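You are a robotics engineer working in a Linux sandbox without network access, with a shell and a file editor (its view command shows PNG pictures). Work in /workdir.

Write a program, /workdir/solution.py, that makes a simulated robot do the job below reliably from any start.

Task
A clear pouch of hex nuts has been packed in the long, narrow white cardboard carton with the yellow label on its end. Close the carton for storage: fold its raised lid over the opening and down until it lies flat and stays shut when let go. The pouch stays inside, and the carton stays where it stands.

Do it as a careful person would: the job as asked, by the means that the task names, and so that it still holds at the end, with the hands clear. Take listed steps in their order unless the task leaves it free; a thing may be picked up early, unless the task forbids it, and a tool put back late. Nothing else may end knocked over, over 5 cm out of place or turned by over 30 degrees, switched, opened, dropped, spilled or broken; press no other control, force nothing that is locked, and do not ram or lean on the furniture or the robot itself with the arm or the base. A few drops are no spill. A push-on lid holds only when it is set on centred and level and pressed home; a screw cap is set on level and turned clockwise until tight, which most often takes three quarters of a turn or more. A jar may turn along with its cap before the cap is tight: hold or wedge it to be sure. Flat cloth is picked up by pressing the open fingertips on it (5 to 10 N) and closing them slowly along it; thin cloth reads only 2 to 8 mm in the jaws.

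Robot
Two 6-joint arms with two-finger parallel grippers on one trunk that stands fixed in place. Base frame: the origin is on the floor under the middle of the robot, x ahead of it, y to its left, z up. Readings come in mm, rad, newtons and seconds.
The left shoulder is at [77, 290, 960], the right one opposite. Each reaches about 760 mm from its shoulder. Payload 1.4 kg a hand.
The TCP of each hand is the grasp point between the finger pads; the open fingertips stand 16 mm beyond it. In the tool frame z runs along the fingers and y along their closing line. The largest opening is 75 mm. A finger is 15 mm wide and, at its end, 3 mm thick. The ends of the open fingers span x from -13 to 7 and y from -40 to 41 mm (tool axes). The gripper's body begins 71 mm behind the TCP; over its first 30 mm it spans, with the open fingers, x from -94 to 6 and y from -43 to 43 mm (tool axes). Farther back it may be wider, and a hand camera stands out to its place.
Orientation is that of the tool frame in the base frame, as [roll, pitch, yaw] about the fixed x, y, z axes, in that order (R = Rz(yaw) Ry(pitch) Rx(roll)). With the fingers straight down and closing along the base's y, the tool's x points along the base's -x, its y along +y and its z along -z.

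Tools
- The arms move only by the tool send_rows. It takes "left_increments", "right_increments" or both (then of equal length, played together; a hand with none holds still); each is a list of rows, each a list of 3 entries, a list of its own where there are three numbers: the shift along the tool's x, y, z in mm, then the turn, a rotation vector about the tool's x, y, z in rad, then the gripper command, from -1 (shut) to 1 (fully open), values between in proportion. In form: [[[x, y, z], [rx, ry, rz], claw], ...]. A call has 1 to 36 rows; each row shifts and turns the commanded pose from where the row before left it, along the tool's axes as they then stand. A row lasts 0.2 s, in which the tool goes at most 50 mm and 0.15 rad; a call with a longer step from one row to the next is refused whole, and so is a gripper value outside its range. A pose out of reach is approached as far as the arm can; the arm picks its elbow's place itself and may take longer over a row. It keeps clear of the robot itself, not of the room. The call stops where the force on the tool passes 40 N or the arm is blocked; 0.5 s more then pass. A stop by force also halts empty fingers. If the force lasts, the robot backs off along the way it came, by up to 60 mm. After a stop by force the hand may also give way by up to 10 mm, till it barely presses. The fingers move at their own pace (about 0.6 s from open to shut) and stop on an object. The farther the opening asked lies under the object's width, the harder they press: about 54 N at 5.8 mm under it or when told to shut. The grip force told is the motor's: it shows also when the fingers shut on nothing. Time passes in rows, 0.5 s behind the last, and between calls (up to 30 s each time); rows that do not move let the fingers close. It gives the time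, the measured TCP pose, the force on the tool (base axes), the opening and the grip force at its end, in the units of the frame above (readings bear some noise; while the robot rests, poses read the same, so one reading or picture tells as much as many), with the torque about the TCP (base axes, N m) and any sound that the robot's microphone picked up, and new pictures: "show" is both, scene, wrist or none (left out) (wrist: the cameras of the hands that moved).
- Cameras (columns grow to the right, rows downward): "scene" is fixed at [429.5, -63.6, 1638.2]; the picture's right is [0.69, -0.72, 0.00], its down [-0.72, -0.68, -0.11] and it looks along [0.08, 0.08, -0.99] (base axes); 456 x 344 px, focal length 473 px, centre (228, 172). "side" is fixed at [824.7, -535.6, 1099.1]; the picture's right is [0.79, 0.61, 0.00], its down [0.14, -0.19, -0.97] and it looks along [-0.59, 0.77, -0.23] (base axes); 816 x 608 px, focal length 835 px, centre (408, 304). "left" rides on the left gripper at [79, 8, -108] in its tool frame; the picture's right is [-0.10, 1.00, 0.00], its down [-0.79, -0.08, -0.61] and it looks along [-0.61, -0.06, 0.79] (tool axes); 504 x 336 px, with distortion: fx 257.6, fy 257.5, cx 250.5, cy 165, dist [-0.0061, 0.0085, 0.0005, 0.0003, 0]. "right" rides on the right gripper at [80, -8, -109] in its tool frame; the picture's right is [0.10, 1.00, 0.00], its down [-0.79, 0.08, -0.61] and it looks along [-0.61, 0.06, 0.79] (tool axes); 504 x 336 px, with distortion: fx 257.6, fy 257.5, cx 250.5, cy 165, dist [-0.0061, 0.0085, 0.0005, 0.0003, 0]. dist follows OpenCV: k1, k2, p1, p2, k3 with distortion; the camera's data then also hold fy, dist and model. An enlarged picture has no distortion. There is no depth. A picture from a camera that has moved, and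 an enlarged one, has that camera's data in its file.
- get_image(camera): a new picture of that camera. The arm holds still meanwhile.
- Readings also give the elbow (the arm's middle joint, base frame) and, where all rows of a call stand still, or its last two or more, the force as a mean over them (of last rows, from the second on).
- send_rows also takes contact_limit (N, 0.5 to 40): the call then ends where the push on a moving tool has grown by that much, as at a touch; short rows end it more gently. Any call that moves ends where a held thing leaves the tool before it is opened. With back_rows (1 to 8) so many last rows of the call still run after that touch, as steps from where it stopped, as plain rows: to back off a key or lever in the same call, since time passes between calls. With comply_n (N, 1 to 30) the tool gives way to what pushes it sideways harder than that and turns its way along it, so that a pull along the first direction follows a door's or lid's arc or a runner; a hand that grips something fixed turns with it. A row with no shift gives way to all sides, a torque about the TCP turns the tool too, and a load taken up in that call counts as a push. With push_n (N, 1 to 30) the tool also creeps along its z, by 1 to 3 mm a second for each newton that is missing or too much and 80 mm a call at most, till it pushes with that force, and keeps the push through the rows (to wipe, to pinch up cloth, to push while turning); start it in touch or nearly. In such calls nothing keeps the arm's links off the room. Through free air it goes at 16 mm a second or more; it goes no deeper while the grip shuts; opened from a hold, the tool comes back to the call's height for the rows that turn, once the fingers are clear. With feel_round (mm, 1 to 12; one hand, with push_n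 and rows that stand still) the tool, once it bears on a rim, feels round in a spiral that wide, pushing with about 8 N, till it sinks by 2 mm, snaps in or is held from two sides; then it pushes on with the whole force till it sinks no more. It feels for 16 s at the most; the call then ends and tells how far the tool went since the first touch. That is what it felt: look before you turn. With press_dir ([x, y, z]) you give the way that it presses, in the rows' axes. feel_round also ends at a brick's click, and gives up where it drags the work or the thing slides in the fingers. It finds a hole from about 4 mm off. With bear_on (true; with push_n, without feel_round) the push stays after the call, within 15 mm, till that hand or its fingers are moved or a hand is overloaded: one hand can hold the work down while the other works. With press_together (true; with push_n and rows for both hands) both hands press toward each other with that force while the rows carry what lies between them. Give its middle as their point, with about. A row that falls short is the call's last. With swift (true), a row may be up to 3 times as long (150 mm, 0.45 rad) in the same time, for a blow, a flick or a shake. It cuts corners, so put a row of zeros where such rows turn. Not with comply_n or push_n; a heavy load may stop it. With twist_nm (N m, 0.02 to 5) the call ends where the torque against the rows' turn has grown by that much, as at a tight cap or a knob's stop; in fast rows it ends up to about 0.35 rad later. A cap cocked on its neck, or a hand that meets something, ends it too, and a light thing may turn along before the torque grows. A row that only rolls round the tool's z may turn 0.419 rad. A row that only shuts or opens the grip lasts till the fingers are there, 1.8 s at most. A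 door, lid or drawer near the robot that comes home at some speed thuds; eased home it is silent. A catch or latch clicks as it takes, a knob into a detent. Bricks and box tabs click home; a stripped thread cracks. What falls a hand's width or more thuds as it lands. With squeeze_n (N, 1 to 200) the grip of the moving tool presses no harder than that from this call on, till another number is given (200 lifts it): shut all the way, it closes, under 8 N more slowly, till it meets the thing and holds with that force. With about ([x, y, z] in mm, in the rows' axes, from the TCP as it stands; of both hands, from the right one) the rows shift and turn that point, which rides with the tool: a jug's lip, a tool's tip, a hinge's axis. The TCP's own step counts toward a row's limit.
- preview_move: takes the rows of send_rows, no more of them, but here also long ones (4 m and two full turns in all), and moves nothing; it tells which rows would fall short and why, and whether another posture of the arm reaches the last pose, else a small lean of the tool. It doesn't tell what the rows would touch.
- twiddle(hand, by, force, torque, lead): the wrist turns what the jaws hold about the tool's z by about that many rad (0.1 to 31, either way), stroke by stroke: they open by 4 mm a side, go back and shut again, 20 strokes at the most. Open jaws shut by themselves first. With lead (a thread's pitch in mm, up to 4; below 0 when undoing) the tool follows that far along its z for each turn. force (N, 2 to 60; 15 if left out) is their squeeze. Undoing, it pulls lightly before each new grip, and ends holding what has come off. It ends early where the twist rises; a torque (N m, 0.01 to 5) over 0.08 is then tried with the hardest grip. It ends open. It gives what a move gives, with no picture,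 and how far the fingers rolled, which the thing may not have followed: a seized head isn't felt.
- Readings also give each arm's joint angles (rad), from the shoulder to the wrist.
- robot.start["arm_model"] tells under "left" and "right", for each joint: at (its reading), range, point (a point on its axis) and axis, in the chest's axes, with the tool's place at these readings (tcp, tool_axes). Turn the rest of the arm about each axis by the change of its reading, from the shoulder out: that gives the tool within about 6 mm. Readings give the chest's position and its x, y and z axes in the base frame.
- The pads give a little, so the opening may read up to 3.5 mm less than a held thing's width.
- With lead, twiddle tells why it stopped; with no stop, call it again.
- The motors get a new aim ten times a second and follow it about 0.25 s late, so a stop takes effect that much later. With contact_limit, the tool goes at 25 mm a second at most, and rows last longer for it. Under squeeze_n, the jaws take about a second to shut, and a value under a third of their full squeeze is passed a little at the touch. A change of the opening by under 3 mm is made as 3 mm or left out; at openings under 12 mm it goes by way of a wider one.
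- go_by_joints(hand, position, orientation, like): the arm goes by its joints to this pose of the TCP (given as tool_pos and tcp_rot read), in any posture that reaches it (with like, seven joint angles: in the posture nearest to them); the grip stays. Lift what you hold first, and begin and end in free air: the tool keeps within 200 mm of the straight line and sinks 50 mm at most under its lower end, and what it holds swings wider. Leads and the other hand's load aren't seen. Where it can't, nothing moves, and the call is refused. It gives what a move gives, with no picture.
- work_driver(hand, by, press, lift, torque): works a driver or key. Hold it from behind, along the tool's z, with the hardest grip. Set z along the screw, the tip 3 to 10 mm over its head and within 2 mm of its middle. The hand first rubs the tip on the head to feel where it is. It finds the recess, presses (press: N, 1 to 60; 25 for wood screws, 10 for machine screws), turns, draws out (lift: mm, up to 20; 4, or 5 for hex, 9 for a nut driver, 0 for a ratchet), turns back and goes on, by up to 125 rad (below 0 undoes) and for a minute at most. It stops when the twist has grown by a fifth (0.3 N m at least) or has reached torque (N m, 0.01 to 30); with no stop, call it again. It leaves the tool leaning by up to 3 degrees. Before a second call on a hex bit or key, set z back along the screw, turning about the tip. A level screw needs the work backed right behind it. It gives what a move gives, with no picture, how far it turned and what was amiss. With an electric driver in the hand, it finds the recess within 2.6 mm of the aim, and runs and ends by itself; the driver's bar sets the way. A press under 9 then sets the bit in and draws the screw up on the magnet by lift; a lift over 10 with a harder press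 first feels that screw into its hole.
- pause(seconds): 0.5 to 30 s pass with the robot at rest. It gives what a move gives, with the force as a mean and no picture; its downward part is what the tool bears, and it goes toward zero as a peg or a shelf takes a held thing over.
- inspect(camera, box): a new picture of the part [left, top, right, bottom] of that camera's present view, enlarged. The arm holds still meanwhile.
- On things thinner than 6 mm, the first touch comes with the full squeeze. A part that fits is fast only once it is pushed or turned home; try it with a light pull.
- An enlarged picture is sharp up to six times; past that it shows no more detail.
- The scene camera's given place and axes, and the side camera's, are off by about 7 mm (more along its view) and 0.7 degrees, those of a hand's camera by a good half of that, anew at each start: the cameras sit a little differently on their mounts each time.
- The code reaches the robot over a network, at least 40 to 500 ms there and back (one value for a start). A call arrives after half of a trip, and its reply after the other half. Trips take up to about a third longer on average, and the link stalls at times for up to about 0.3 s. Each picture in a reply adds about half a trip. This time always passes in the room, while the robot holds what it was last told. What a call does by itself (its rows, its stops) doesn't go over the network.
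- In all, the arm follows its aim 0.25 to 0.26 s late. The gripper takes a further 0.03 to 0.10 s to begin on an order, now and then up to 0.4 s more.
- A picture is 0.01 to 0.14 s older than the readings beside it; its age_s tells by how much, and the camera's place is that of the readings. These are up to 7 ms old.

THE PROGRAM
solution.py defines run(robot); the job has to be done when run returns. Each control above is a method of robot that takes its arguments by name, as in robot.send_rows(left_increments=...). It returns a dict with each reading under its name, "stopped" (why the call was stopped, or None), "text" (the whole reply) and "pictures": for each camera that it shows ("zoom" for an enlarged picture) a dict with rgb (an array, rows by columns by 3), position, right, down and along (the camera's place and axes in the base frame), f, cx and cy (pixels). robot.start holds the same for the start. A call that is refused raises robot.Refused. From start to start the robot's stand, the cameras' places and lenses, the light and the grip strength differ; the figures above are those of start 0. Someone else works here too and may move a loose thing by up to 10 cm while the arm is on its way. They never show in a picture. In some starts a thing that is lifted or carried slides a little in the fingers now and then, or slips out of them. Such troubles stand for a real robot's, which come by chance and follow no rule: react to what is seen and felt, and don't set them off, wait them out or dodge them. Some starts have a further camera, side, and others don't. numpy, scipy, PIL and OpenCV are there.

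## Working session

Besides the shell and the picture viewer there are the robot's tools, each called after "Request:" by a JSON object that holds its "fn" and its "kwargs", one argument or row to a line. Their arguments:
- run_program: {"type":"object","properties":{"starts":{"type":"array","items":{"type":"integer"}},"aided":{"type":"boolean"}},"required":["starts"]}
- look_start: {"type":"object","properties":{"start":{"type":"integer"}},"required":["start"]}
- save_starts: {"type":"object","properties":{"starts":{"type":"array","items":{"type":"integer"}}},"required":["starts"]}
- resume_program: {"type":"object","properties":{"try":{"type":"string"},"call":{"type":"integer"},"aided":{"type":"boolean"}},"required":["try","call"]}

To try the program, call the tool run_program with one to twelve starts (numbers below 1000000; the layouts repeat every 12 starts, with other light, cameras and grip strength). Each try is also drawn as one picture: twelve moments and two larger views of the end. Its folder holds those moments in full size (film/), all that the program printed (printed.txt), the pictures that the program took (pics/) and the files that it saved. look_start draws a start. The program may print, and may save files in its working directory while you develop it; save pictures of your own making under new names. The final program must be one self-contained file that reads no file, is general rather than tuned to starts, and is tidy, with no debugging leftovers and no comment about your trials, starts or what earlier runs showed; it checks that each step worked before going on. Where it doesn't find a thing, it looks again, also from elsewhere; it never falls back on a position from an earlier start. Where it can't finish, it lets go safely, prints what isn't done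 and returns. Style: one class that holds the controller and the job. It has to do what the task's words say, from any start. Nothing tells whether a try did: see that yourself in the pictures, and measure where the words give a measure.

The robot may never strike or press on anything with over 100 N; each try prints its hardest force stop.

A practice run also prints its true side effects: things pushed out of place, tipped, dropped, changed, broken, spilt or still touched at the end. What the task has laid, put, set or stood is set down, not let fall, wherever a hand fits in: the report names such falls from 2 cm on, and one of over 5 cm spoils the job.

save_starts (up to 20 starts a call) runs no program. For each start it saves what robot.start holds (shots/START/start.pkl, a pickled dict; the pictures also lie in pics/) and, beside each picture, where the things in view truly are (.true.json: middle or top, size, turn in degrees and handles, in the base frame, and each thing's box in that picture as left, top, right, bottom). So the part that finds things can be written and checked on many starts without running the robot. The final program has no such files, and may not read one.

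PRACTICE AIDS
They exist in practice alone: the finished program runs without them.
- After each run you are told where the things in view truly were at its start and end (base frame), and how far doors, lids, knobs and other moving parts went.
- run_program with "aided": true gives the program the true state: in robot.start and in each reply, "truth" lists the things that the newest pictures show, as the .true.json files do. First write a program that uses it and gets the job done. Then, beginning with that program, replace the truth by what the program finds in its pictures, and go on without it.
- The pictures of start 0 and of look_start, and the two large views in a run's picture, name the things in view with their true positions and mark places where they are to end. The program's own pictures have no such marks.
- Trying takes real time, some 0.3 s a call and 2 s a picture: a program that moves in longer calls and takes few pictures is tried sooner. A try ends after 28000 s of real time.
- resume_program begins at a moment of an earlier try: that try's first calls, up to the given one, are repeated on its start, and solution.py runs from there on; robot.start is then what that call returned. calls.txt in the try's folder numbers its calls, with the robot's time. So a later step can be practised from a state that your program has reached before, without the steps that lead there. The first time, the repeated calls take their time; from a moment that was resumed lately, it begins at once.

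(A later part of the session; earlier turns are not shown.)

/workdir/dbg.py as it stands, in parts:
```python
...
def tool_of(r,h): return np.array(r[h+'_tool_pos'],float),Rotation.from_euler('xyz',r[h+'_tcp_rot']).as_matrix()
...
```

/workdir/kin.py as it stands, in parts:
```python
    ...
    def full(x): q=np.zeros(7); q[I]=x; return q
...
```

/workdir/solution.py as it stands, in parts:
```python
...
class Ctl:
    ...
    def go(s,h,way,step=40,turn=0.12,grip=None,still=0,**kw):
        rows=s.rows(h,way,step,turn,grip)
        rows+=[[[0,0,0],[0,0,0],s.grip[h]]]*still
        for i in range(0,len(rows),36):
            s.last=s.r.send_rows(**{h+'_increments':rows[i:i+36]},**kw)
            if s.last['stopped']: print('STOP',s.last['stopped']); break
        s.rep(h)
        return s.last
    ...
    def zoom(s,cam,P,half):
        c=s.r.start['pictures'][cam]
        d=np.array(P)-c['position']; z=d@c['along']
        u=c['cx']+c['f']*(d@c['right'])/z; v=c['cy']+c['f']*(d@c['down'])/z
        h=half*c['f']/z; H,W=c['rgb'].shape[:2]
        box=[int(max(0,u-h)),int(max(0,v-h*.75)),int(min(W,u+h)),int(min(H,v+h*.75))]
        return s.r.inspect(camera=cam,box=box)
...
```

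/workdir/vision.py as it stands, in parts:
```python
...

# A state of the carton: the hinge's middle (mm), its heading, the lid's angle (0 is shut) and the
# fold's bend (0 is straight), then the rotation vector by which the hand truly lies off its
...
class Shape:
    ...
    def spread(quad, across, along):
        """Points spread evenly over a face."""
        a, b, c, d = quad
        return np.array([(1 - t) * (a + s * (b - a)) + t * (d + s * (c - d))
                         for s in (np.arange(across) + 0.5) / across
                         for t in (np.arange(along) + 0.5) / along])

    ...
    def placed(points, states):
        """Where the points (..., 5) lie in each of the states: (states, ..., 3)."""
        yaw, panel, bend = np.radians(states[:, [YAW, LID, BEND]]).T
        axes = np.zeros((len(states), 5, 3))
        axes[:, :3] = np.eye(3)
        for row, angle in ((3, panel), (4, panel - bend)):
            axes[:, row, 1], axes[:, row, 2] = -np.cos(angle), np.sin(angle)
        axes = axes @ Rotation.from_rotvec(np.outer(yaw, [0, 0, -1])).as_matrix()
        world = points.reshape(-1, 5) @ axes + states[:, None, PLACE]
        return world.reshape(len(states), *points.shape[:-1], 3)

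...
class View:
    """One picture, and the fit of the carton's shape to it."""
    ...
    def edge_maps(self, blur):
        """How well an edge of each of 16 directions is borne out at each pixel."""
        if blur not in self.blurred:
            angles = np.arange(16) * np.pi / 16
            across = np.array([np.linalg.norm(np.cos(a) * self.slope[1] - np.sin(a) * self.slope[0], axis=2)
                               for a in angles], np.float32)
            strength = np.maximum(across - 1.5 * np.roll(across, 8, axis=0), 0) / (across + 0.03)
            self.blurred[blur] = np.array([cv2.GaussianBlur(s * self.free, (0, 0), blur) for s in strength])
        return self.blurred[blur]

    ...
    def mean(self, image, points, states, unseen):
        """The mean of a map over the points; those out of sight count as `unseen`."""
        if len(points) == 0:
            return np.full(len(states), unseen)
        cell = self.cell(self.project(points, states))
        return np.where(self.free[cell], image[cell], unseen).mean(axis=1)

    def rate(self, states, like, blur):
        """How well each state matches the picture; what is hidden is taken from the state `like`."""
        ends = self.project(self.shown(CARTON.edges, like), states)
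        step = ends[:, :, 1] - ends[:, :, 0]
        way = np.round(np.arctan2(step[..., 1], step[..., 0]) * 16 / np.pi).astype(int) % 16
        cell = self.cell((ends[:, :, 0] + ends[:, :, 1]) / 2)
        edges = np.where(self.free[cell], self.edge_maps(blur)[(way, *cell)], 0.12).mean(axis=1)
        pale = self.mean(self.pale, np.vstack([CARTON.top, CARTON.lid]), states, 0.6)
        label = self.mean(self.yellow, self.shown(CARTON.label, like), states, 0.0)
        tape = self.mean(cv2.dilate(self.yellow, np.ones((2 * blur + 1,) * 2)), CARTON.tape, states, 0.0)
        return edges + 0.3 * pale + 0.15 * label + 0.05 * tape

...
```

View /workdir/tmp/t.png

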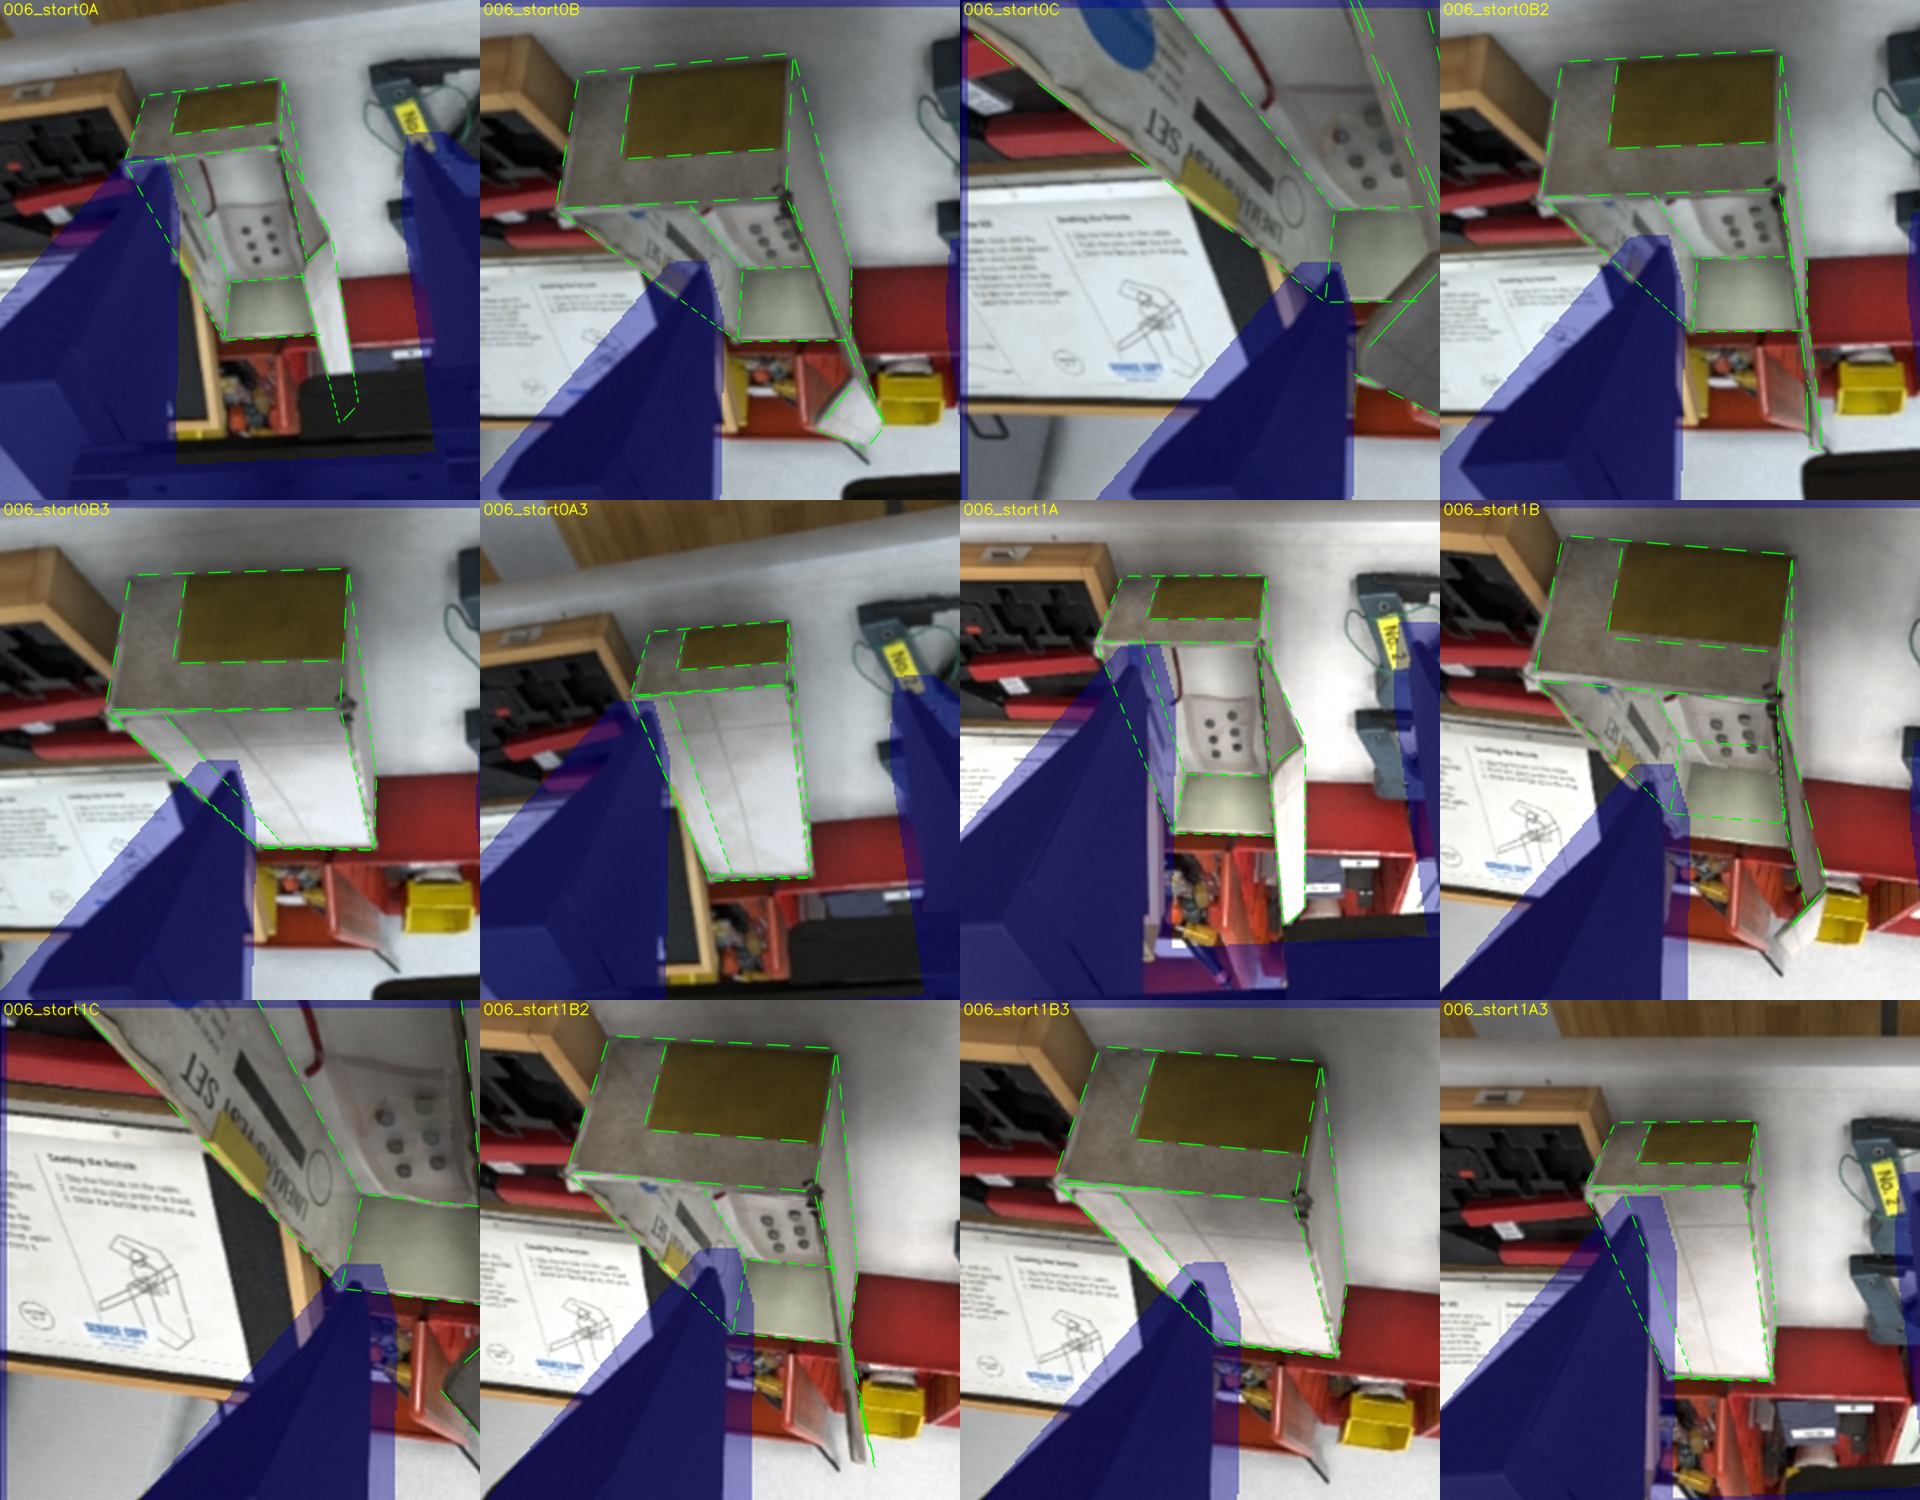

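```bash
cd /workdir; cat > tmp/t3.py <<'E'
import sys; sys.path.insert(0,'/workdir')
from dbg import *
# trace the fingers' inner silhouettes and cut the rays with the planes of the inner faces
np.set_printoptions(precision=0)
for run,tags in(('006_start0',('B','C','B3')),('006_start1',('B','C')),('006_start5',('B','C')),('007_start2',('B',))):
    L=dict(pickle.load(open(f'runs/{run}/log.pkl','rb')))
    for tag in tags[:1]:
        r=L[tag]; tcp,R=tool_of(r,'left'); v=View(r['pictures']['left'],(tcp,R))
        eye=(v.eye-tcp)@R; A=R.T@v.axes; print(run,tag,eye,v.focal,r['left_finger_gap'])
        lum=v.channels[...,0]
        for ny in (-.05,0.0,.05,.1,.15,.2,.25):
            o=[]
            for sg in(-1,1):
                row=int(v.centre[1]+(ny-(.0 if sg<0 else .04))*v.focal[1])
                c0=int(v.centre[0]+sg*.25*v.focal[0])
                seg=lum[row,c0-25:c0+26]; g=-sg*(seg[2:]-seg[:-2]); k=np.argmax(g); col=c0-24+k
                ray=A@np.r_[(np.array([col,row])-v.centre)/v.focal,1]
                o.append((eye+ray*(sg*37.5-eye[1])/ray[1],'%.2f'%g[k]))
            print('  ',ny,*o)
E
python3 tmp/t3.py; grep -h "gap [0-9]\.[1-9]" runs/006_start*/printed.txt | cut -c1-130
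```

```text
006_start0 B [  79.    8. -107.] [258. 258.] 75.1
   -0.05 (array([ -9., -38.,  26.]), '0.69') (array([ 4., 38.,  5.]), '0.14')
   0.0 (array([-16., -38.,  21.]), '0.39') (array([  6.,  38., -10.]), '0.17')
   0.05 (array([-21., -38.,  14.]), '0.60') (array([  7.,  38., -20.]), '0.21')
   0.1 (array([-26., -38.,   8.]), '0.82') (array([-75.,  38.,  67.]), '0.44')
   0.15 (array([-34., -38.,   4.]), '0.70') (array([-60.,  38.,  34.]), '0.31')
   0.2 (array([-34., -38.,  -6.]), '0.51') (array([-29.,  38.,  -9.]), '0.60')
   0.25 (array([-38., -38., -12.]), '0.79') (array([-32.,  38., -15.]), '0.74')
006_start1 B [  80.    7. -108.] [258. 258.] 75.0
   -0.05 (array([  2., -38.,   9.]), '0.84') (array([ 18.,  38., -16.]), '0.45')
   0.0 (array([ -8., -38.,  11.]), '0.64') (array([-9., 38., 13.]), '0.27')
   0.05 (array([-10., -38.,   2.]), '0.37') (array([  8.,  38., -21.]), '0.30')
   0.1 (array([-15., -38.,  -4.]), '0.58') (array([-19.,  38.,   2.]), '0.10')
   0.15 (array([-18., -38., -11.]), '0.61') (array([-23.,  38.,  -5.]), '0.43')
   0.2 (array([-21., -38., -17.]), '0.07') (array([-27.,  38., -11.]), '0.80')
   0.25 (array([-25., -38., -22.]), '0.91') (array([-28.,  38., -19.]), '0.83')
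006_start5 B [  80.    9. -109.] [258. 258.] 75.1
   -0.05 (array([-16., -38.,  35.]), '0.51') (array([ 14.,  38., -10.]), '0.25')
   0.0 (array([-15., -38.,  20.]), '0.33') (array([ 15.,  38., -22.]), '0.28')
   0.05 (array([-35., -38.,  30.]), '0.75') (array([-2., 38., -9.]), '0.13')
   0.1 (array([-25., -38.,   6.]), '0.65') (array([-132.,   38.,  130.]), '0.32')
   0.15 (array([  3., -38., -32.]), '0.12') (array([-10.,  38., -19.]), '0.92')
   0.2 (array([-33., -38.,  -8.]), '0.86') (array([-148.,   38.,  102.]), '0.42')
   0.25 (array([-37., -38., -13.]), '0.88') (array([-17.,  38., -29.]), '0.87')
t24.1 left cmd [530.5  -4.4 877.9] err [ 1.4 -4.8  8.9] rerr [-1.4 -1.  -0.1] F [-3.8, 2.6, 0.5] gap 4.1 {'carton': (97.4, [592.0,
t20.8 left cmd [581.1  95.1 878.1] err [-1.7 -0.6  4.4] rerr [-0.2 -0.6 -0.1] F [-4.5, 1.2, -0.5] gap 4.3 {'carton': (105.0, [641.
t19.6 left cmd [531.1  46.9 879.8] err [-0.  -3.2  2.6] rerr [-0.3 -0.3 -0.1] F [-2.9, 1.3, 0.0] gap 5.2 {'carton': (103.4, [591.0Traceback (most recent call last):
  File "/workdir/tmp/t3.py", line 8, in <module>
    r=L[tag]; tcp,R=tool_of(r,'left'); v=View(r['pictures']['left'],(tcp,R))
                    ~~~~~~~^^^^^^^^^^
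  File "/workdir/dbg.py", line 4, in tool_of
    def tool_of(r,h): return np.array(r[h+'_tool_pos'],float),Rotation.from_euler('xyz',r[h+'_tcp_rot']).as_matrix()
                                      ~^^^^^^^^^^^^^^^
KeyError: 'left_tool_pos'
```

```bash
cd /workdir; cat > main.py <<'E'
"""Closes the long white carton.

The lid is a main panel with a narrow outer fold that is bent inward. The hand irons that fold
straight in a loose pinch, so that the lid covers the whole opening, then folds the lid over with
its shut fingers and presses it home. The carton is found, followed and checked by fitting its
shape to the pictures.
"""
from types import SimpleNamespace

import cv2
import numpy as np
from scipy.ndimage import gaussian_filter1d, map_coordinates
from scipy.spatial.transform import Rotation

# The carton in its own frame (mm): the origin is the middle of the lid's hinge, u runs along the
# hinge away from the label, v from the opening across the hinge, w up.
NEAR, FAR, FRONT, BACK, RIM, FOOT = -121.0, 125.5, -101.5, -1.4, 0.5, -68.0
PANEL, FOLD = 78.0, 24.5     # widths of the lid's main panel and of its outer fold
RAISED, BENT = 110.0, 58.0   # about how the open lid and its fold stand (degrees)
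BENCHES = (740.0, 700.0, 780.0)  # heights at which the carton is looked for

# A state of the carton: the hinge's middle (mm), its heading, the lid's angle (0 is shut) and the
# fold's bend (0 is straight), then the rotation vector by which the hand truly lies off its
# reading (all in degrees).
PLACE, YAW, LID, BEND, LEAN = slice(0, 3), 3, 4, 5, slice(6, 9)

# How far a state may be off: from afar, at the hand's first look, after a move, after a nudge.
AFAR = np.array([20, 20, 15, 6, 12, 12, 0.01, 0.01, 0.01])
FIRST = np.array([15, 15, 15, 0.7, 5, 8, 3.5, 3.5, 3.5])
MOVED = np.array([7, 7, 7, 0.3, 4, 6, 2, 2, 2])
NUDGED = np.array([4, 4, 4, 0.3, 3, 5, 1, 1, 1])

OPEN = 75.0                          # the jaws' widest opening
PINCH_GAP = 5.0                      # wider than the card: the pinch irons it but does not hold it
FINGERTIP = np.array([5.0, 0.0, 16.0])  # the lowest point of the tilted fingers, in tool axes
DOWN = np.diag([-1.0, 1.0, -1.0])    # the tool's axes with the fingers straight down
SIDES = {'left': 1, 'right': -1}


def turn(axis, degrees):
    return Rotation.from_euler(axis, degrees, degrees=True).as_matrix()


def rotation(vector):
    return Rotation.from_rotvec(vector, degrees=True).as_matrix()


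def rotation_vector(matrix):
    return Rotation.from_matrix(matrix).as_rotvec(degrees=True)


def with_lid(state, angle, bend):
    state = state.copy()
    state[[LID, BEND]] = angle, bend
    return state


# ---------------------------------------------------------------------------- the carton's shape

def spread(quad, across, along):
    """Points spread evenly over a face."""
    a, b, c, d = quad
    return np.array([(1 - t) * (a + s * (b - a)) + t * (d + s * (c - d))
                     for s in (np.arange(across) + 0.5) / across
                     for t in (np.arange(along) + 0.5) / along])


def carton_shape():
    """Faces, short pieces of edge and marks. A point is (u, v, w, way along panel, along fold)."""
    def body(u, v, w):
        return np.array([u, v, w, 0.0, 0.0])

    def lid(u, way):
        return np.array([u, 0.0, 0.0, min(way, PANEL), max(way - PANEL, 0.0)])

    plan = [(NEAR, BACK), (NEAR, FRONT), (FAR, FRONT), (FAR, BACK)]
    rim = [body(u, v, RIM) for u, v in plan]
    foot = [body(u, v, FOOT) for u, v in plan]
    walls = [[rim[i - 1], rim[i], foot[i], foot[i - 1]] for i in range(4)]
    panel = [lid(NEAR + 1, 0), lid(NEAR + 1.5, PANEL), lid(FAR - 8.5, PANEL), lid(FAR - 1, 0)]
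    fold = [panel[1], lid(NEAR + 2, PANEL + FOLD), lid(FAR - 11, PANEL + FOLD), panel[2]]
    label = [body(NEAR, v, w) for v, w in ((-4, -67), (-4, -21.5), (-75, -21.5), (-75, -67))]

    lines = [(ring[i - 1], ring[i]) for ring in (rim, foot) for i in range(4)]
    lines += list(zip(rim, foot)) + [(label[1], label[2]), (label[2], label[3])]
    lines += [(ring[i], ring[i + 1]) for ring in (panel, fold) for i in range(3)]
    edges = []
    for a, b in lines:
        cuts = np.linspace(a, b, max(2, round(np.linalg.norm(b - a) / 18)) + 1)
        edges += zip(cuts, cuts[1:])
    return SimpleNamespace(
        faces=np.array(walls + [panel, fold]), edges=np.array(edges), label=spread(label, 4, 4),
        tape=np.linspace(body(-24, FRONT + 1, RIM + 1), body(4, FRONT + 1, RIM + 1), 5),
        lid=np.vstack([spread(panel, 4, 9), spread(fold, 1, 9)]), opening=spread(rim, 4, 9))


SHAPE = carton_shape()


def placed(points, states):
    """Where the points (..., 5) lie in each of the states: (states, ..., 3)."""
    yaw, angle, bend = np.radians(states[:, [YAW, LID, BEND]]).T
    axes = np.zeros((len(states), 5, 3))
    axes[:, :3] = np.eye(3)
    for row, slant in ((3, angle), (4, angle - bend)):
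        axes[:, row, 1], axes[:, row, 2] = -np.cos(slant), np.sin(slant)
    axes = axes @ Rotation.from_rotvec(np.outer(yaw, [0, 0, -1])).as_matrix()
    world = points.reshape(-1, 5) @ axes + states[:, None, PLACE]
    return world.reshape(len(states), *points.shape[:-1], 3)


# -------------------------------------------------------------------------------------- pictures

def make_view(picture):
    """A picture's camera, with maps of what it shows that are free of the light's strength and cast."""
    view = SimpleNamespace(
        eye=np.array(picture['position'], float), pivot=np.array(picture['position'], float),
        axes=np.array([picture['right'], picture['down'], picture['along']], float).T,
        focal=np.array([picture['f'], picture.get('fy', picture['f'])]),
        centre=np.array([picture['cx'], picture['cy']]) - 0.5, edge_maps={})
    rgb = picture['rgb']
    if picture.get('dist') is not None:
        lens = np.eye(3)
        lens[[0, 1], [0, 1]], lens[:2, 2] = view.focal, view.centre
        rgb = cv2.undistort(rgb, lens, np.array(picture['dist'], float))
    view.free = np.zeros(rgb.shape[:2], np.uint8)
    view.free[4:-4, 4:-4] = 1

    log = np.log(cv2.GaussianBlur(rgb.astype(np.float32), (0, 0), 0.8) + 12)
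    light, tint = log.mean(axis=2), log[..., :2] - log[..., 1:]
    bright, cast = tint[light >= np.median(light)], np.zeros(2, np.float32)
    for reach in (0.3, 0.2, 0.1, 0.1):
        neutral = bright[np.linalg.norm(bright - cast, axis=1) < reach]
        cast = np.median(neutral, axis=0) if len(neutral) else cast
    tint = tint - cast
    view.channels = np.dstack([light, 0.8 * tint])
    view.slopes = [cv2.Sobel(view.channels, cv2.CV_32F, *way, scale=1 / 8) for way in ((1, 0), (0, 1))]
    view.yellow = np.clip((tint[..., 1] - 1.5 * np.abs(tint[..., 0]) - 0.1) / 0.25, 0, 1)
    view.pale = np.exp(-(tint ** 2).sum(axis=2) / 0.25 ** 2)
    view.pale *= np.clip((light - np.percentile(light, 92) + 1.3) / 0.4, 0, 1)
    rough = cv2.GaussianBlur(np.hypot(view.slopes[0][..., 0], view.slopes[1][..., 0]), (0, 0), 1.5)
    view.blank = view.pale * np.exp(-(rough / 0.035) ** 2)
    return view


def pixels(view, seen):
    """The pixels of points given in the camera's axes."""
    return seen[..., :2] / np.maximum(seen[..., 2:], 5) * view.focal + view.centre


def cells(view, spots):
    height, width = view.free.shape
    return (np.clip(spots[..., 1] + 0.5, 0, height - 1).astype(int),
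            np.clip(spots[..., 0] + 0.5, 0, width - 1).astype(int))


def sample(image, spots):
    return map_coordinates(image, (spots[..., 1], spots[..., 0]), order=1, mode='nearest')


def mount_error(view, tcp, axes):
    """How far a hand's camera sits off its given place along the jaws, by the open fingers' edges."""
    shifts, found = np.arange(-12, 12, 0.25), []
    for side in (-1, 1):
        edge = np.linspace([-15, side * OPEN / 2, 12], [-34, side * OPEN / 2, -20], 24)
        edges = edge - np.outer(shifts, [0, 1, 0])[:, None]
        spots = pixels(view, (tcp + edges @ axes.T - view.eye) @ view.axes)
        darkening = -side * sample(view.slopes[0][..., 0], spots)
        found.append(shifts[np.sqrt(np.maximum(darkening, 0)).mean(axis=1).argmax()])
    return np.mean(found) if abs(found[0] - found[1]) < 0.15 * OPEN else None


def hide_hand(view, tcp, axes):
    """Leaves out the part of a hand camera's picture that the open hand covers."""
    finger = np.array([(-13, 37, 16), (7, 37, 16), (7, 41, 16), (-13, 41, 16),
                       (-70, 37, -70), (-12, 37, -70), (-12, 84, -70), (-70, 84, -70)])
    body = np.array([(x, y, z) for x in (-94, 0) for y in (-70, 70) for z in (-52, -90)])
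    hand = np.zeros_like(view.free)
    for part in (finger, finger * [1, -1, 1], body):
        outline = pixels(view, (tcp + part @ axes.T - view.eye) @ view.axes)
        cv2.fillConvexPoly(hand, cv2.convexHull(outline.round().astype(np.int32)), 1)
    view.free[cv2.dilate(hand, np.ones((11, 11), np.uint8)) > 0] = 0


def edge_maps(view, blur):
    """How well an edge of each of 16 directions is borne out at each pixel."""
    if blur not in view.edge_maps:
        across = np.array([np.linalg.norm(np.cos(a) * view.slopes[1] - np.sin(a) * view.slopes[0], axis=2)
                           for a in np.arange(16) * np.pi / 16], np.float32)
        strength = np.maximum(across - 1.5 * np.roll(across, 8, axis=0), 0) / (across + 0.03)
        view.edge_maps[blur] = np.array([cv2.GaussianBlur(s * view.free, (0, 0), blur) for s in strength])
    return view.edge_maps[blur]


# ------------------------------------------------------------------ fitting the shape to a picture

def project(view, points, states):
    world = placed(points.reshape(-1, 5), states) - view.pivot
    seen = world @ (rotation(states[:, LEAN]) @ view.axes) + (view.pivot - view.eye) @ view.axes
    return pixels(view, seen).reshape(len(states), *points.shape[:-1], 2)


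def unhidden(view, points, state):
    """Those of the points, or of the pieces of edge, that no face of the carton hides."""
    eye = view.pivot + rotation(state[LEAN]) @ (view.eye - view.pivot)
    rays = placed(points.mean(axis=1) if points.ndim == 3 else points, state[None])[0] - eye
    free = np.ones(len(points), bool)
    for a, b, _, d in placed(SHAPE.faces, state[None])[0]:
        normal = np.cross(b - a, d - a)
        normal /= np.linalg.norm(normal)
        depth = rays @ normal
        share = ((a - eye) @ normal) / np.where(np.abs(depth) < 1e-9, 1e-9, depth)
        hit = (eye + share[:, None] * rays - a) @ np.linalg.pinv(np.array([b - a, d - a]))
        behind = (share > 0) & ((1 - share) * np.abs(depth) > 3)
        free &= ~(behind & np.all((hit > 0) & (hit < 1), axis=1))
    return points[free]


def mean_over(view, image, points, states, unseen):
    """The mean of a map over the points, for each state; those out of sight count as `unseen`."""
    if len(points) == 0:
        return np.full(len(states), unseen)
    at = cells(view, project(view, points, states))
    return np.where(view.free[at], image[at], unseen).mean(axis=1)


def rate(view, states, like, blur):
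    """How well each state matches the picture; what is hidden is taken from the state `like`."""
    ends = project(view, unhidden(view, SHAPE.edges, like), states)
    step = ends[:, :, 1] - ends[:, :, 0]
    way = np.round(np.arctan2(step[..., 1], step[..., 0]) * 16 / np.pi).astype(int) % 16
    at = cells(view, (ends[:, :, 0] + ends[:, :, 1]) / 2)
    edges = np.where(view.free[at], edge_maps(view, blur)[(way, *at)], 0.12).mean(axis=1)
    near_yellow = cv2.dilate(view.yellow, np.ones((2 * blur + 1, 2 * blur + 1), np.uint8))
    return (edges
            + 0.3 * mean_over(view, view.pale, np.vstack([SHAPE.opening, SHAPE.lid]), states, 0.6)
            + 0.15 * mean_over(view, view.yellow, unhidden(view, SHAPE.label, like), states, 0.0)
            + 0.05 * mean_over(view, near_yellow, SHAPE.tape, states, 0.0))


def profiles(view, state, reach):
    """The visible pieces of edge, their normals, and the contrast up to `reach` pixels beside them."""
    pieces = unhidden(view, SHAPE.edges, state)
    ends = project(view, pieces, state[None])[0]
    step = ends[:, 1] - ends[:, 0]
    length = np.linalg.norm(step, axis=1)
    keep = (length > 2.5) & view.free[cells(view, ends)].all(axis=1)
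    normals = step[keep, ::-1] * [-1, 1] / length[keep, None]
    along = ends[keep, None, 0] + np.linspace(0.05, 0.95, 7)[:, None] * step[keep, None]
    grid = along[:, :, None] + np.arange(-reach - 1, reach + 2)[:, None] * normals[:, None, None]
    values = np.stack([sample(view.channels[..., c], grid) for c in range(3)], axis=-1).mean(axis=1)
    contrast = np.linalg.norm(values[:, 2:] - values[:, :-2], axis=2) / 2
    contrast *= view.free[cells(view, grid[:, 3, 1:-1])]
    return pieces[keep].mean(axis=1), normals, gaussian_filter1d(contrast, 0.8, axis=1)


def refine(view, state, guess, doubt):
    """Draws a state's edges onto the picture's, and tells how well it then fits."""
    fit = SimpleNamespace(state=state.copy(), found=0.0, merit=-np.inf, slack=np.diag(doubt ** 2.0))
    for reach in (7, 7, 5, 5, 4, 4, 4):
        points, normals, contrast = profiles(view, fit.state, reach)
        if len(points) < 20:
            fit.found = 0.0
            return fit
        offsets = np.arange(-reach, reach + 1)
        peak = np.argmax(np.sqrt(contrast) * np.exp(-0.5 * (offsets / (0.8 * reach)) ** 2), axis=1)
        crest = contrast ** 4 * (np.abs(offsets - offsets[peak, None]) <= 1) + 1e-20
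        miss = crest @ offsets / crest.sum(axis=1)
        strength = contrast[np.arange(len(peak)), peak]
        fit.found = np.mean((strength > 0.012) & (np.abs(miss) < 1.5))
        varied = project(view, points, fit.state + np.vstack([np.zeros(9), 0.1 * np.eye(9)]))
        effect = ((varied[1:] - varied[0]) * normals).sum(axis=2).T / 0.1
        change = np.zeros(9)
        for _ in range(4):
            outlier = (1 + ((miss - effect @ change) / (0.3 * reach)) ** 2) ** 2
            weighted = effect.T * (0.45 * strength / (strength + 0.02) / outlier)
            fit.slack = np.linalg.inv(weighted @ effect + np.diag(doubt ** -2.0))
            change = fit.slack @ (weighted @ miss + (guess - fit.state) / doubt ** 2)
        fit.state += change
    fit.merit = (rate(view, fit.state[None], fit.state, 1)[0] + 0.3 * fit.found
                 - 0.002 * (((fit.state - guess) / doubt) ** 2).sum())
    return fit


def best(fits):
    return max(fits, key=lambda fit: fit.merit)


def fit_near(view, guess, doubt):
    """The best fit within some `doubt` of a guess: random search, refining, then hops from the best."""
    random, fits = np.random.default_rng(0), []
    for _ in range(6):
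        cloud = guess + doubt * random.standard_normal((2500, 9))
        for blur in (6, 4, 3, 2, 2):
            rating = rate(view, cloud, guess, blur) - 0.002 * (((cloud - guess) / doubt) ** 2).sum(axis=1)
            elite = cloud[np.argsort(-rating)[:40]]
            a, b, c = elite[random.integers(0, len(elite), (3, 600))]
            cloud = np.vstack([elite, a + 0.4 * (b - c)])
        fits.append(refine(view, elite[0], guess, doubt))
    for _ in range(20):
        top = best(fits)
        hop = 6 * np.linalg.cholesky(top.slack) @ random.standard_normal(9)
        fits.append(refine(view, top.state + np.clip(hop, -2 * doubt, 2 * doubt), guess, doubt))
    return best(fits)


def search(view, bench, angle, bend, rejected):
    """The best fit anywhere before the robot, away from the rejected places; None if there is none."""
    x, y = np.meshgrid(np.arange(380, 860, 6.0), np.arange(-420, 420, 6.0))
    middles = np.column_stack([x.ravel(), y.ravel(), np.full(x.size, bench - FOOT)])
    seen = (middles - view.eye) @ view.axes
    paleness = np.mean([view.pale[cells(view, pixels(view, seen + [18 * i - 36, 18 * j - 36, 0] @ view.axes))]
                        for i, j in np.ndindex(5, 5)], axis=0)
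    middles = middles[(paleness > 0.5) & (view.free[cells(view, pixels(view, seen))] > 0)]
    starts = []
    for yaw in np.arange(-60, 61, 3.0):
        states = np.zeros((len(middles), 9))
        states[:, PLACE] = middles - turn('z', yaw) @ [0, FRONT / 2, 0]
        states[:, [YAW, LID, BEND]] = yaw, angle, bend
        for place in rejected:
            states = states[np.linalg.norm(states[:, :2] - place[:2], axis=1) > 60]
        if len(states):
            rating = rate(view, states, np.r_[600, 0, states[0, 2:]], 2)
            starts.append((rating.max(), states[rating.argmax()]))
    starts.sort(key=lambda start: -start[0])
    return best([refine(view, state, state, AFAR) for _, state in starts[:10]]) if starts else None


# ----------------------------------------------------------------------------------------- the job

class CartonCloser:
    """Holds the robot's controller and does the job. A step that fails raises RuntimeError."""

    def __init__(self, robot):
        self.robot = robot
        self.reading = robot.start
        self.aim = {hand: self.pose(hand) for hand in SIDES}
        self.gap = {hand: OPEN for hand in SIDES}
        self.mount_errors = {hand: [] for hand in SIDES}
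        self.hand = 'left'
        self.carton = with_lid(np.zeros(9), RAISED, BENT)
        self.raised = RAISED     # the lid's angle when it was last seen standing
        self.rejected = []       # places that the hand's camera found no carton at
        self.at_work = False     # whether the hand is down by the carton

    # ---- moving

    def pose(self, hand):
        return (np.array(self.reading[hand + '_tool_pos'], float),
                Rotation.from_euler('xyz', self.reading[hand + '_tcp_rot']).as_matrix())

    def row(self, hand, shift=(0, 0, 0), spin=(0, 0, 0)):
        return [[float(s) for s in shift], np.radians(spin).tolist(), float(2 * self.gap[hand] / OPEN - 1)]

    def send(self, hand, rows, **options):
        for first in range(0, len(rows), 36):
            self.reading = self.robot.send_rows(**{hand + '_increments': rows[first:first + 36]}, **options)
            trouble = self.reading['stopped'] or ('out of reach' in self.reading['text'] and 'out of reach')
            if trouble:
                self.aim[hand] = self.pose(hand)
                raise RuntimeError(f'the {hand} hand stopped: {trouble}')

    def move(self, *poses, step=30, hand=None):
        """Goes through the poses in straight lines, by at most `step` mm a row."""
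        hand, rows = hand or self.hand, []
        for goal, goal_axes in poses:
            place, axes = self.aim[hand]
            shift, spin = goal - place, rotation_vector(axes.T @ goal_axes)
            count = int(max(np.linalg.norm(shift) / step, np.linalg.norm(spin) / 6)) + 1
            rows += [self.row(hand, shift / count @ axes @ rotation(spin * i / count), spin / count)
                     for i in range(count)]
            self.aim[hand] = goal, goal_axes
        self.send(hand, rows)

    def settle(self, goal):
        """Aims beyond a pose until the soft joints have truly brought the hand there."""
        for _ in range(6):
            (place, axes), (aim, aim_axes) = self.pose(self.hand), self.aim[self.hand]
            shift, spin = goal[0] - place, rotation_vector(goal[1] @ axes.T)
            if abs(shift @ axes[:, 1]) < 0.8 and np.linalg.norm(shift) < 3 and np.linalg.norm(spin) < 0.7:
                return
            self.move((aim + 0.8 * shift, rotation(0.8 * spin) @ aim_axes))

    def jaws(self, *gaps):
        """Takes the jaws through these openings, a row each, and waits for them."""
        rows = []
        for gap in gaps + gaps[-1:] * 4:
            self.gap[self.hand] = gap
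            rows.append(self.row(self.hand))
        self.send(self.hand, rows)

    def at(self, u, angle, radius, roll, tilt=40, point=np.zeros(3)):
        """The pose that puts a point of the tool `radius` from the hinge at a lid's `angle`.

        The fingers point along the hinge, `tilt` up from straight down, with the hand rolled over
        to the lid's outer side by `roll`.
        """
        heading = turn('z', self.carton[YAW])
        axes = heading @ turn('x', -roll) @ DOWN @ turn('y', -tilt)
        spot = self.carton[PLACE] + heading @ turn('x', 90 - angle) @ [u, 0, radius]
        return spot - axes @ point, rotation(self.carton[LEAN]).T @ axes

    def jaw_pose(self, u):
        """A pose with the middle plane of the jaws through the hinge and the middle of the fold."""
        angle = self.carton[LID] - 0.12 * self.carton[BEND]
        return self.at(u, angle, PANEL - 3, angle - 90)

    def overlook(self):
        """A pose above the lid's height, from which the hand's camera sees all of the carton."""
        return self.at(NEAR - 110, 95, 155, 5, tilt=18)

    def park(self, hand, out=310):
        self.move((np.array([290.0, SIDES[hand] * out, 1000.0]), DOWN @ turn('y', -10)), hand=hand, step=40)

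    def withdraw(self):
        """Lets go, and backs out along the hinge and up."""
        if self.at_work:
            self.at_work = False
            if 0 < self.gap[self.hand] < OPEN:
                self.jaws(OPEN)
            place, axes = self.aim[self.hand]
            back = turn('z', self.carton[YAW]) @ [-1, 0, 0]
            way = max(0, 60 - NEAR - (place - self.carton[PLACE]) @ back)
            self.move((place + [0, 0, 20], axes), (place + [0, 0, 20] + way * back, axes), self.overlook(),
                      step=20)
            self.jaws(OPEN)

    # ---- looking

    def hand_view(self, hand):
        self.send(hand, [self.row(hand)], show='wrist')
        view, (tcp, axes) = make_view(self.reading['pictures'][hand]), self.pose(hand)
        error = mount_error(view, tcp, axes)
        if error is not None:
            self.mount_errors[hand].append(error)
        view.eye += axes[:, 1] * np.median(self.mount_errors[hand] or [0])
        view.pivot = tcp
        hide_hand(view, tcp, axes)
        return view

    def fixed_view(self, camera):
        return make_view(self.robot.get_image(camera=camera)['pictures'][camera])

    def look(self, doubt, *guesses, label=True):
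        """Fits the carton anew to the hand's picture, which has to show its yellow label if asked."""
        view = self.hand_view(self.hand)
        fit = best([fit_near(view, guess, doubt) for guess in guesses or [self.carton]])
        yellow = mean_over(view, view.yellow, SHAPE.label, fit.state[None], 0.5)[0]
        if fit.found < 0.6 or (label and yellow < 0.6):
            raise RuntimeError('the hand camera does not show the carton where it was expected')
        self.carton = fit.state
        return view

    def views(self):
        """One view of the bench after another, each from elsewhere or with the arms elsewhere."""
        for out in (310, 420):
            for hand in SIDES:
                self.park(hand, out)
            yield self.fixed_view('scene')
        for hand in SIDES:
            self.park(hand, 120)
            yield self.hand_view(hand)
            self.park(hand)
        if 'side' in self.robot.start['pictures']:
            yield self.fixed_view('side')

    # ---- the steps

    def find(self):
        """Finds the carton from afar, and makes sure of it by its label with the nearer hand."""
        lid, rejected = self.carton[[LID, BEND]], []
        for bench in BENCHES:
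            for view in self.views():
                fit = search(view, bench, *lid, rejected)
                if fit is None or fit.found < 0.5:
                    continue
                self.carton = fit.state
                self.hand = 'left' if fit.state[1] > -120 else 'right'
                for hand in SIDES:
                    self.park(hand)
                try:
                    self.move(self.overlook())
                    self.look(FIRST)
                    return
                except RuntimeError as trouble:
                    print('Looking again:', trouble)
                    rejected = [fit.state[PLACE]]
        self.carton = with_lid(self.carton, *lid)
        raise LookupError('the carton was not found')

    def straddle(self):
        """Brings the open jaws about the lid, their middle plane truly through the hinge."""
        self.at_work = True
        self.move(self.jaw_pose(NEAR - 55))
        self.settle(self.jaw_pose(NEAR - 55))
        self.look(MOVED)
        self.move(self.jaw_pose(NEAR + 60), step=15)
        for _ in range(6):
            self.settle(self.jaw_pose(NEAR + 60))
            self.look(NUDGED, label=False)
            (tcp, axes), lean = self.pose(self.hand), rotation(self.carton[LEAN])
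            across = lean @ axes[:, 1]
            hinge = turn('z', self.carton[YAW])[:, 0]
            beside = (self.carton[PLACE] + (NEAR + 60) * hinge - tcp) @ across
            askew = np.degrees(hinge @ across)
            if abs(beside) < 1.5 and abs(askew) < 1 and np.linalg.norm(self.jaw_pose(NEAR + 60)[0] - tcp) < 6:
                return
        if abs(beside) > 4 or abs(askew) > 2.5:
            raise RuntimeError('the jaws could not be lined up with the hinge')

    def straighten(self):
        """Irons the bend out of the lid's outer fold."""
        self.straddle()
        for gap in (PINCH_GAP, PINCH_GAP - 1, PINCH_GAP - 2):
            before = self.carton
            self.jaws(55, 40, *np.linspace(30, gap, 8))
            self.jaws(15, 30, OPEN)
            flat = with_lid(before, before[LID] - 0.12 * before[BEND], 4)
            self.look(NUDGED * [1, 1, 1, 1, 1.5, 2.5, 1, 1, 1], before, flat, label=False)
            self.raised = self.carton[LID]
            if self.carton[BEND] < 12:
                return
        raise RuntimeError("the lid's outer fold stays bent")

    def fold_down(self):
        """Folds the lid over the opening with the shut fingers, and presses it home."""
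        def fingertip(angle, u=NEAR + 75, radius=64):
            return self.at(u, angle, radius, 20, 42, FINGERTIP)

        self.at_work = True
        behind = self.raised + 32
        self.move(self.jaw_pose(NEAR - 55), step=20)
        self.jaws(0.0)
        self.move(fingertip(behind, NEAR - 45, 72), fingertip(behind, radius=72), step=20)
        self.move(*[fingertip(angle) for angle in np.linspace(behind, 18, 26)], step=10)
        self.carton = with_lid(self.carton, 0, 0)
        self.press(fingertip(0, radius=68))

    def press(self, touch):
        """Lowers the hand in small steps to about the pose `touch`, until the lid holds it back."""
        def lag():
            return self.pose(self.hand)[0][2] - self.aim[self.hand][0][2]

        self.move((touch[0] + [0, 0, 12], touch[1]), step=3)
        free_lag = lag()
        for height in np.arange(9 - free_lag, -16 - free_lag, -3):
            self.move((touch[0] + [0, 0, height], touch[1]), step=1.5)
            if lag() > free_lag + 5:
                return
        raise RuntimeError('the fingers did not meet the lid')

    def check_shut(self):
        """With the hand off it, the lid has to lie level with the rim and hide the inside."""
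        self.withdraw()
        self.robot.pause(seconds=1.5)
        view = self.look(MOVED)
        covered = mean_over(view, view.blank, SHAPE.opening, self.carton[None], 0.7)[0]
        if covered < 0.7 or abs(self.carton[LID]) > 4:
            self.carton = with_lid(self.carton, self.raised, 0)
            raise RuntimeError('the lid does not lie flat')

    def run(self):
        for attempt in range(4):
            try:
                self.find()
                self.raised = max(self.carton[LID], 90)
                if self.carton[LID] > 70 and self.carton[BEND] > 12:
                    self.straighten()
                self.fold_down()
                self.check_shut()
                print('The carton is shut.')
                break
            except (RuntimeError, LookupError, self.robot.Refused) as trouble:
                print('Setback:', trouble)
                self.withdraw()
        else:
            print('Not done: the carton could not be closed.')
        self.park(self.hand)


def run(robot):
    CartonCloser(robot).run()
E
cat > devtail.py <<'E'

# ---- development logging
import pickle as _pk, time as _tm
np.set_printoptions(precision=1,suppress=True,linewidth=200)
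_LOG=[]; _mv=make_view
def make_view(p):
    v=_mv(p); v.pic=p; return v
def _truth(r):
    t=r.get('truth')
    if not t: return None
    T={x['name']:x for x in t}
    if 'carton lid' not in T: return None
    l=T['carton lid']; a=l['axis']; b=T.get('outer fold of the carton lid',{}).get('now',np.nan)+58
    return np.array([*l['pivot'],np.degrees(np.arctan2(-a[1],-a[0])),l['now'],b])
_lines=[]
def _say(*a): _lines.append(' '.join(str(x) for x in a)); open('dev.txt','w').write('\n'.join(_lines)+'\n')
_fn,_se=fit_near,search
_C=[None]
def fit_near(view,guess,doubt):
    f=_fn(view,guess,doubt); c=_C[0]
    _LOG.append(dict(kind='near',pic=view.pic,eye=view.eye,tool=c.pose(c.hand),guess=guess,doubt=doubt,state=f.state,found=f.found,merit=f.merit,truth=_truth(c.reading),clock=c.reading['clock']))
    _pk.dump(_LOG,open('log.pkl','wb'))
    _say('t%.0f fit'%c.reading['clock'],f.state,'found %.2f merit %.2f'%(f.found,f.merit),'yel %.2f cov %.2f'%(mean_over(view,view.yellow,SHAPE.label,f.state[None],.5)[0],mean_over(view,view.blank,SHAPE.opening,f.state[None],.7)[0]),'mount',np.array(c.mount_errors[c.hand][-1:]),'true',_truth(c.reading))
    return f
def search(view,*a):
    f=_se(view,*a)
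    _LOG.append(dict(kind='search',pic=view.pic,state=f and f.state,found=f and f.found,merit=f and f.merit))
    _say('search',f and (f.state[:6],round(float(f.found),2),round(float(f.merit),2))); return f
class _Dev(CartonCloser):
    def settle(s,g):
        t=s.reading['clock']; super().settle(g); p,R=s.pose(s.hand)
        _say('  settle %.1fs'%(s.reading['clock']-t),p-g[0],rotation_vector(R@g[1].T))
    def send(s,hand,rows,**o):
        super().send(hand,rows,**o)
        for l in s.reading['text'].split('\n'):
            if l.startswith('heard'): _say('  t%.0f'%s.reading['clock'],l)
    def jaws(s,*g):
        super().jaws(*g)
        if 0<g[-1]<OPEN: _say('  gap',s.reading[s.hand+'_finger_gap'],s.reading[s.hand+'_finger_force'])
    def press(s,touch):
        try: super().press(touch)
        finally: _say('  press: hand-touch',s.pose(s.hand)[0]-touch[0],'aim-touch',s.aim[s.hand][0]-touch[0],s.reading[s.hand+'_force'])
def run(robot):
    _C[0]=_Dev(robot); _C[0].run()
E
cat main.py devtail.py > solution.py; python3 -c "import solution"
```

```text
(no output)
```

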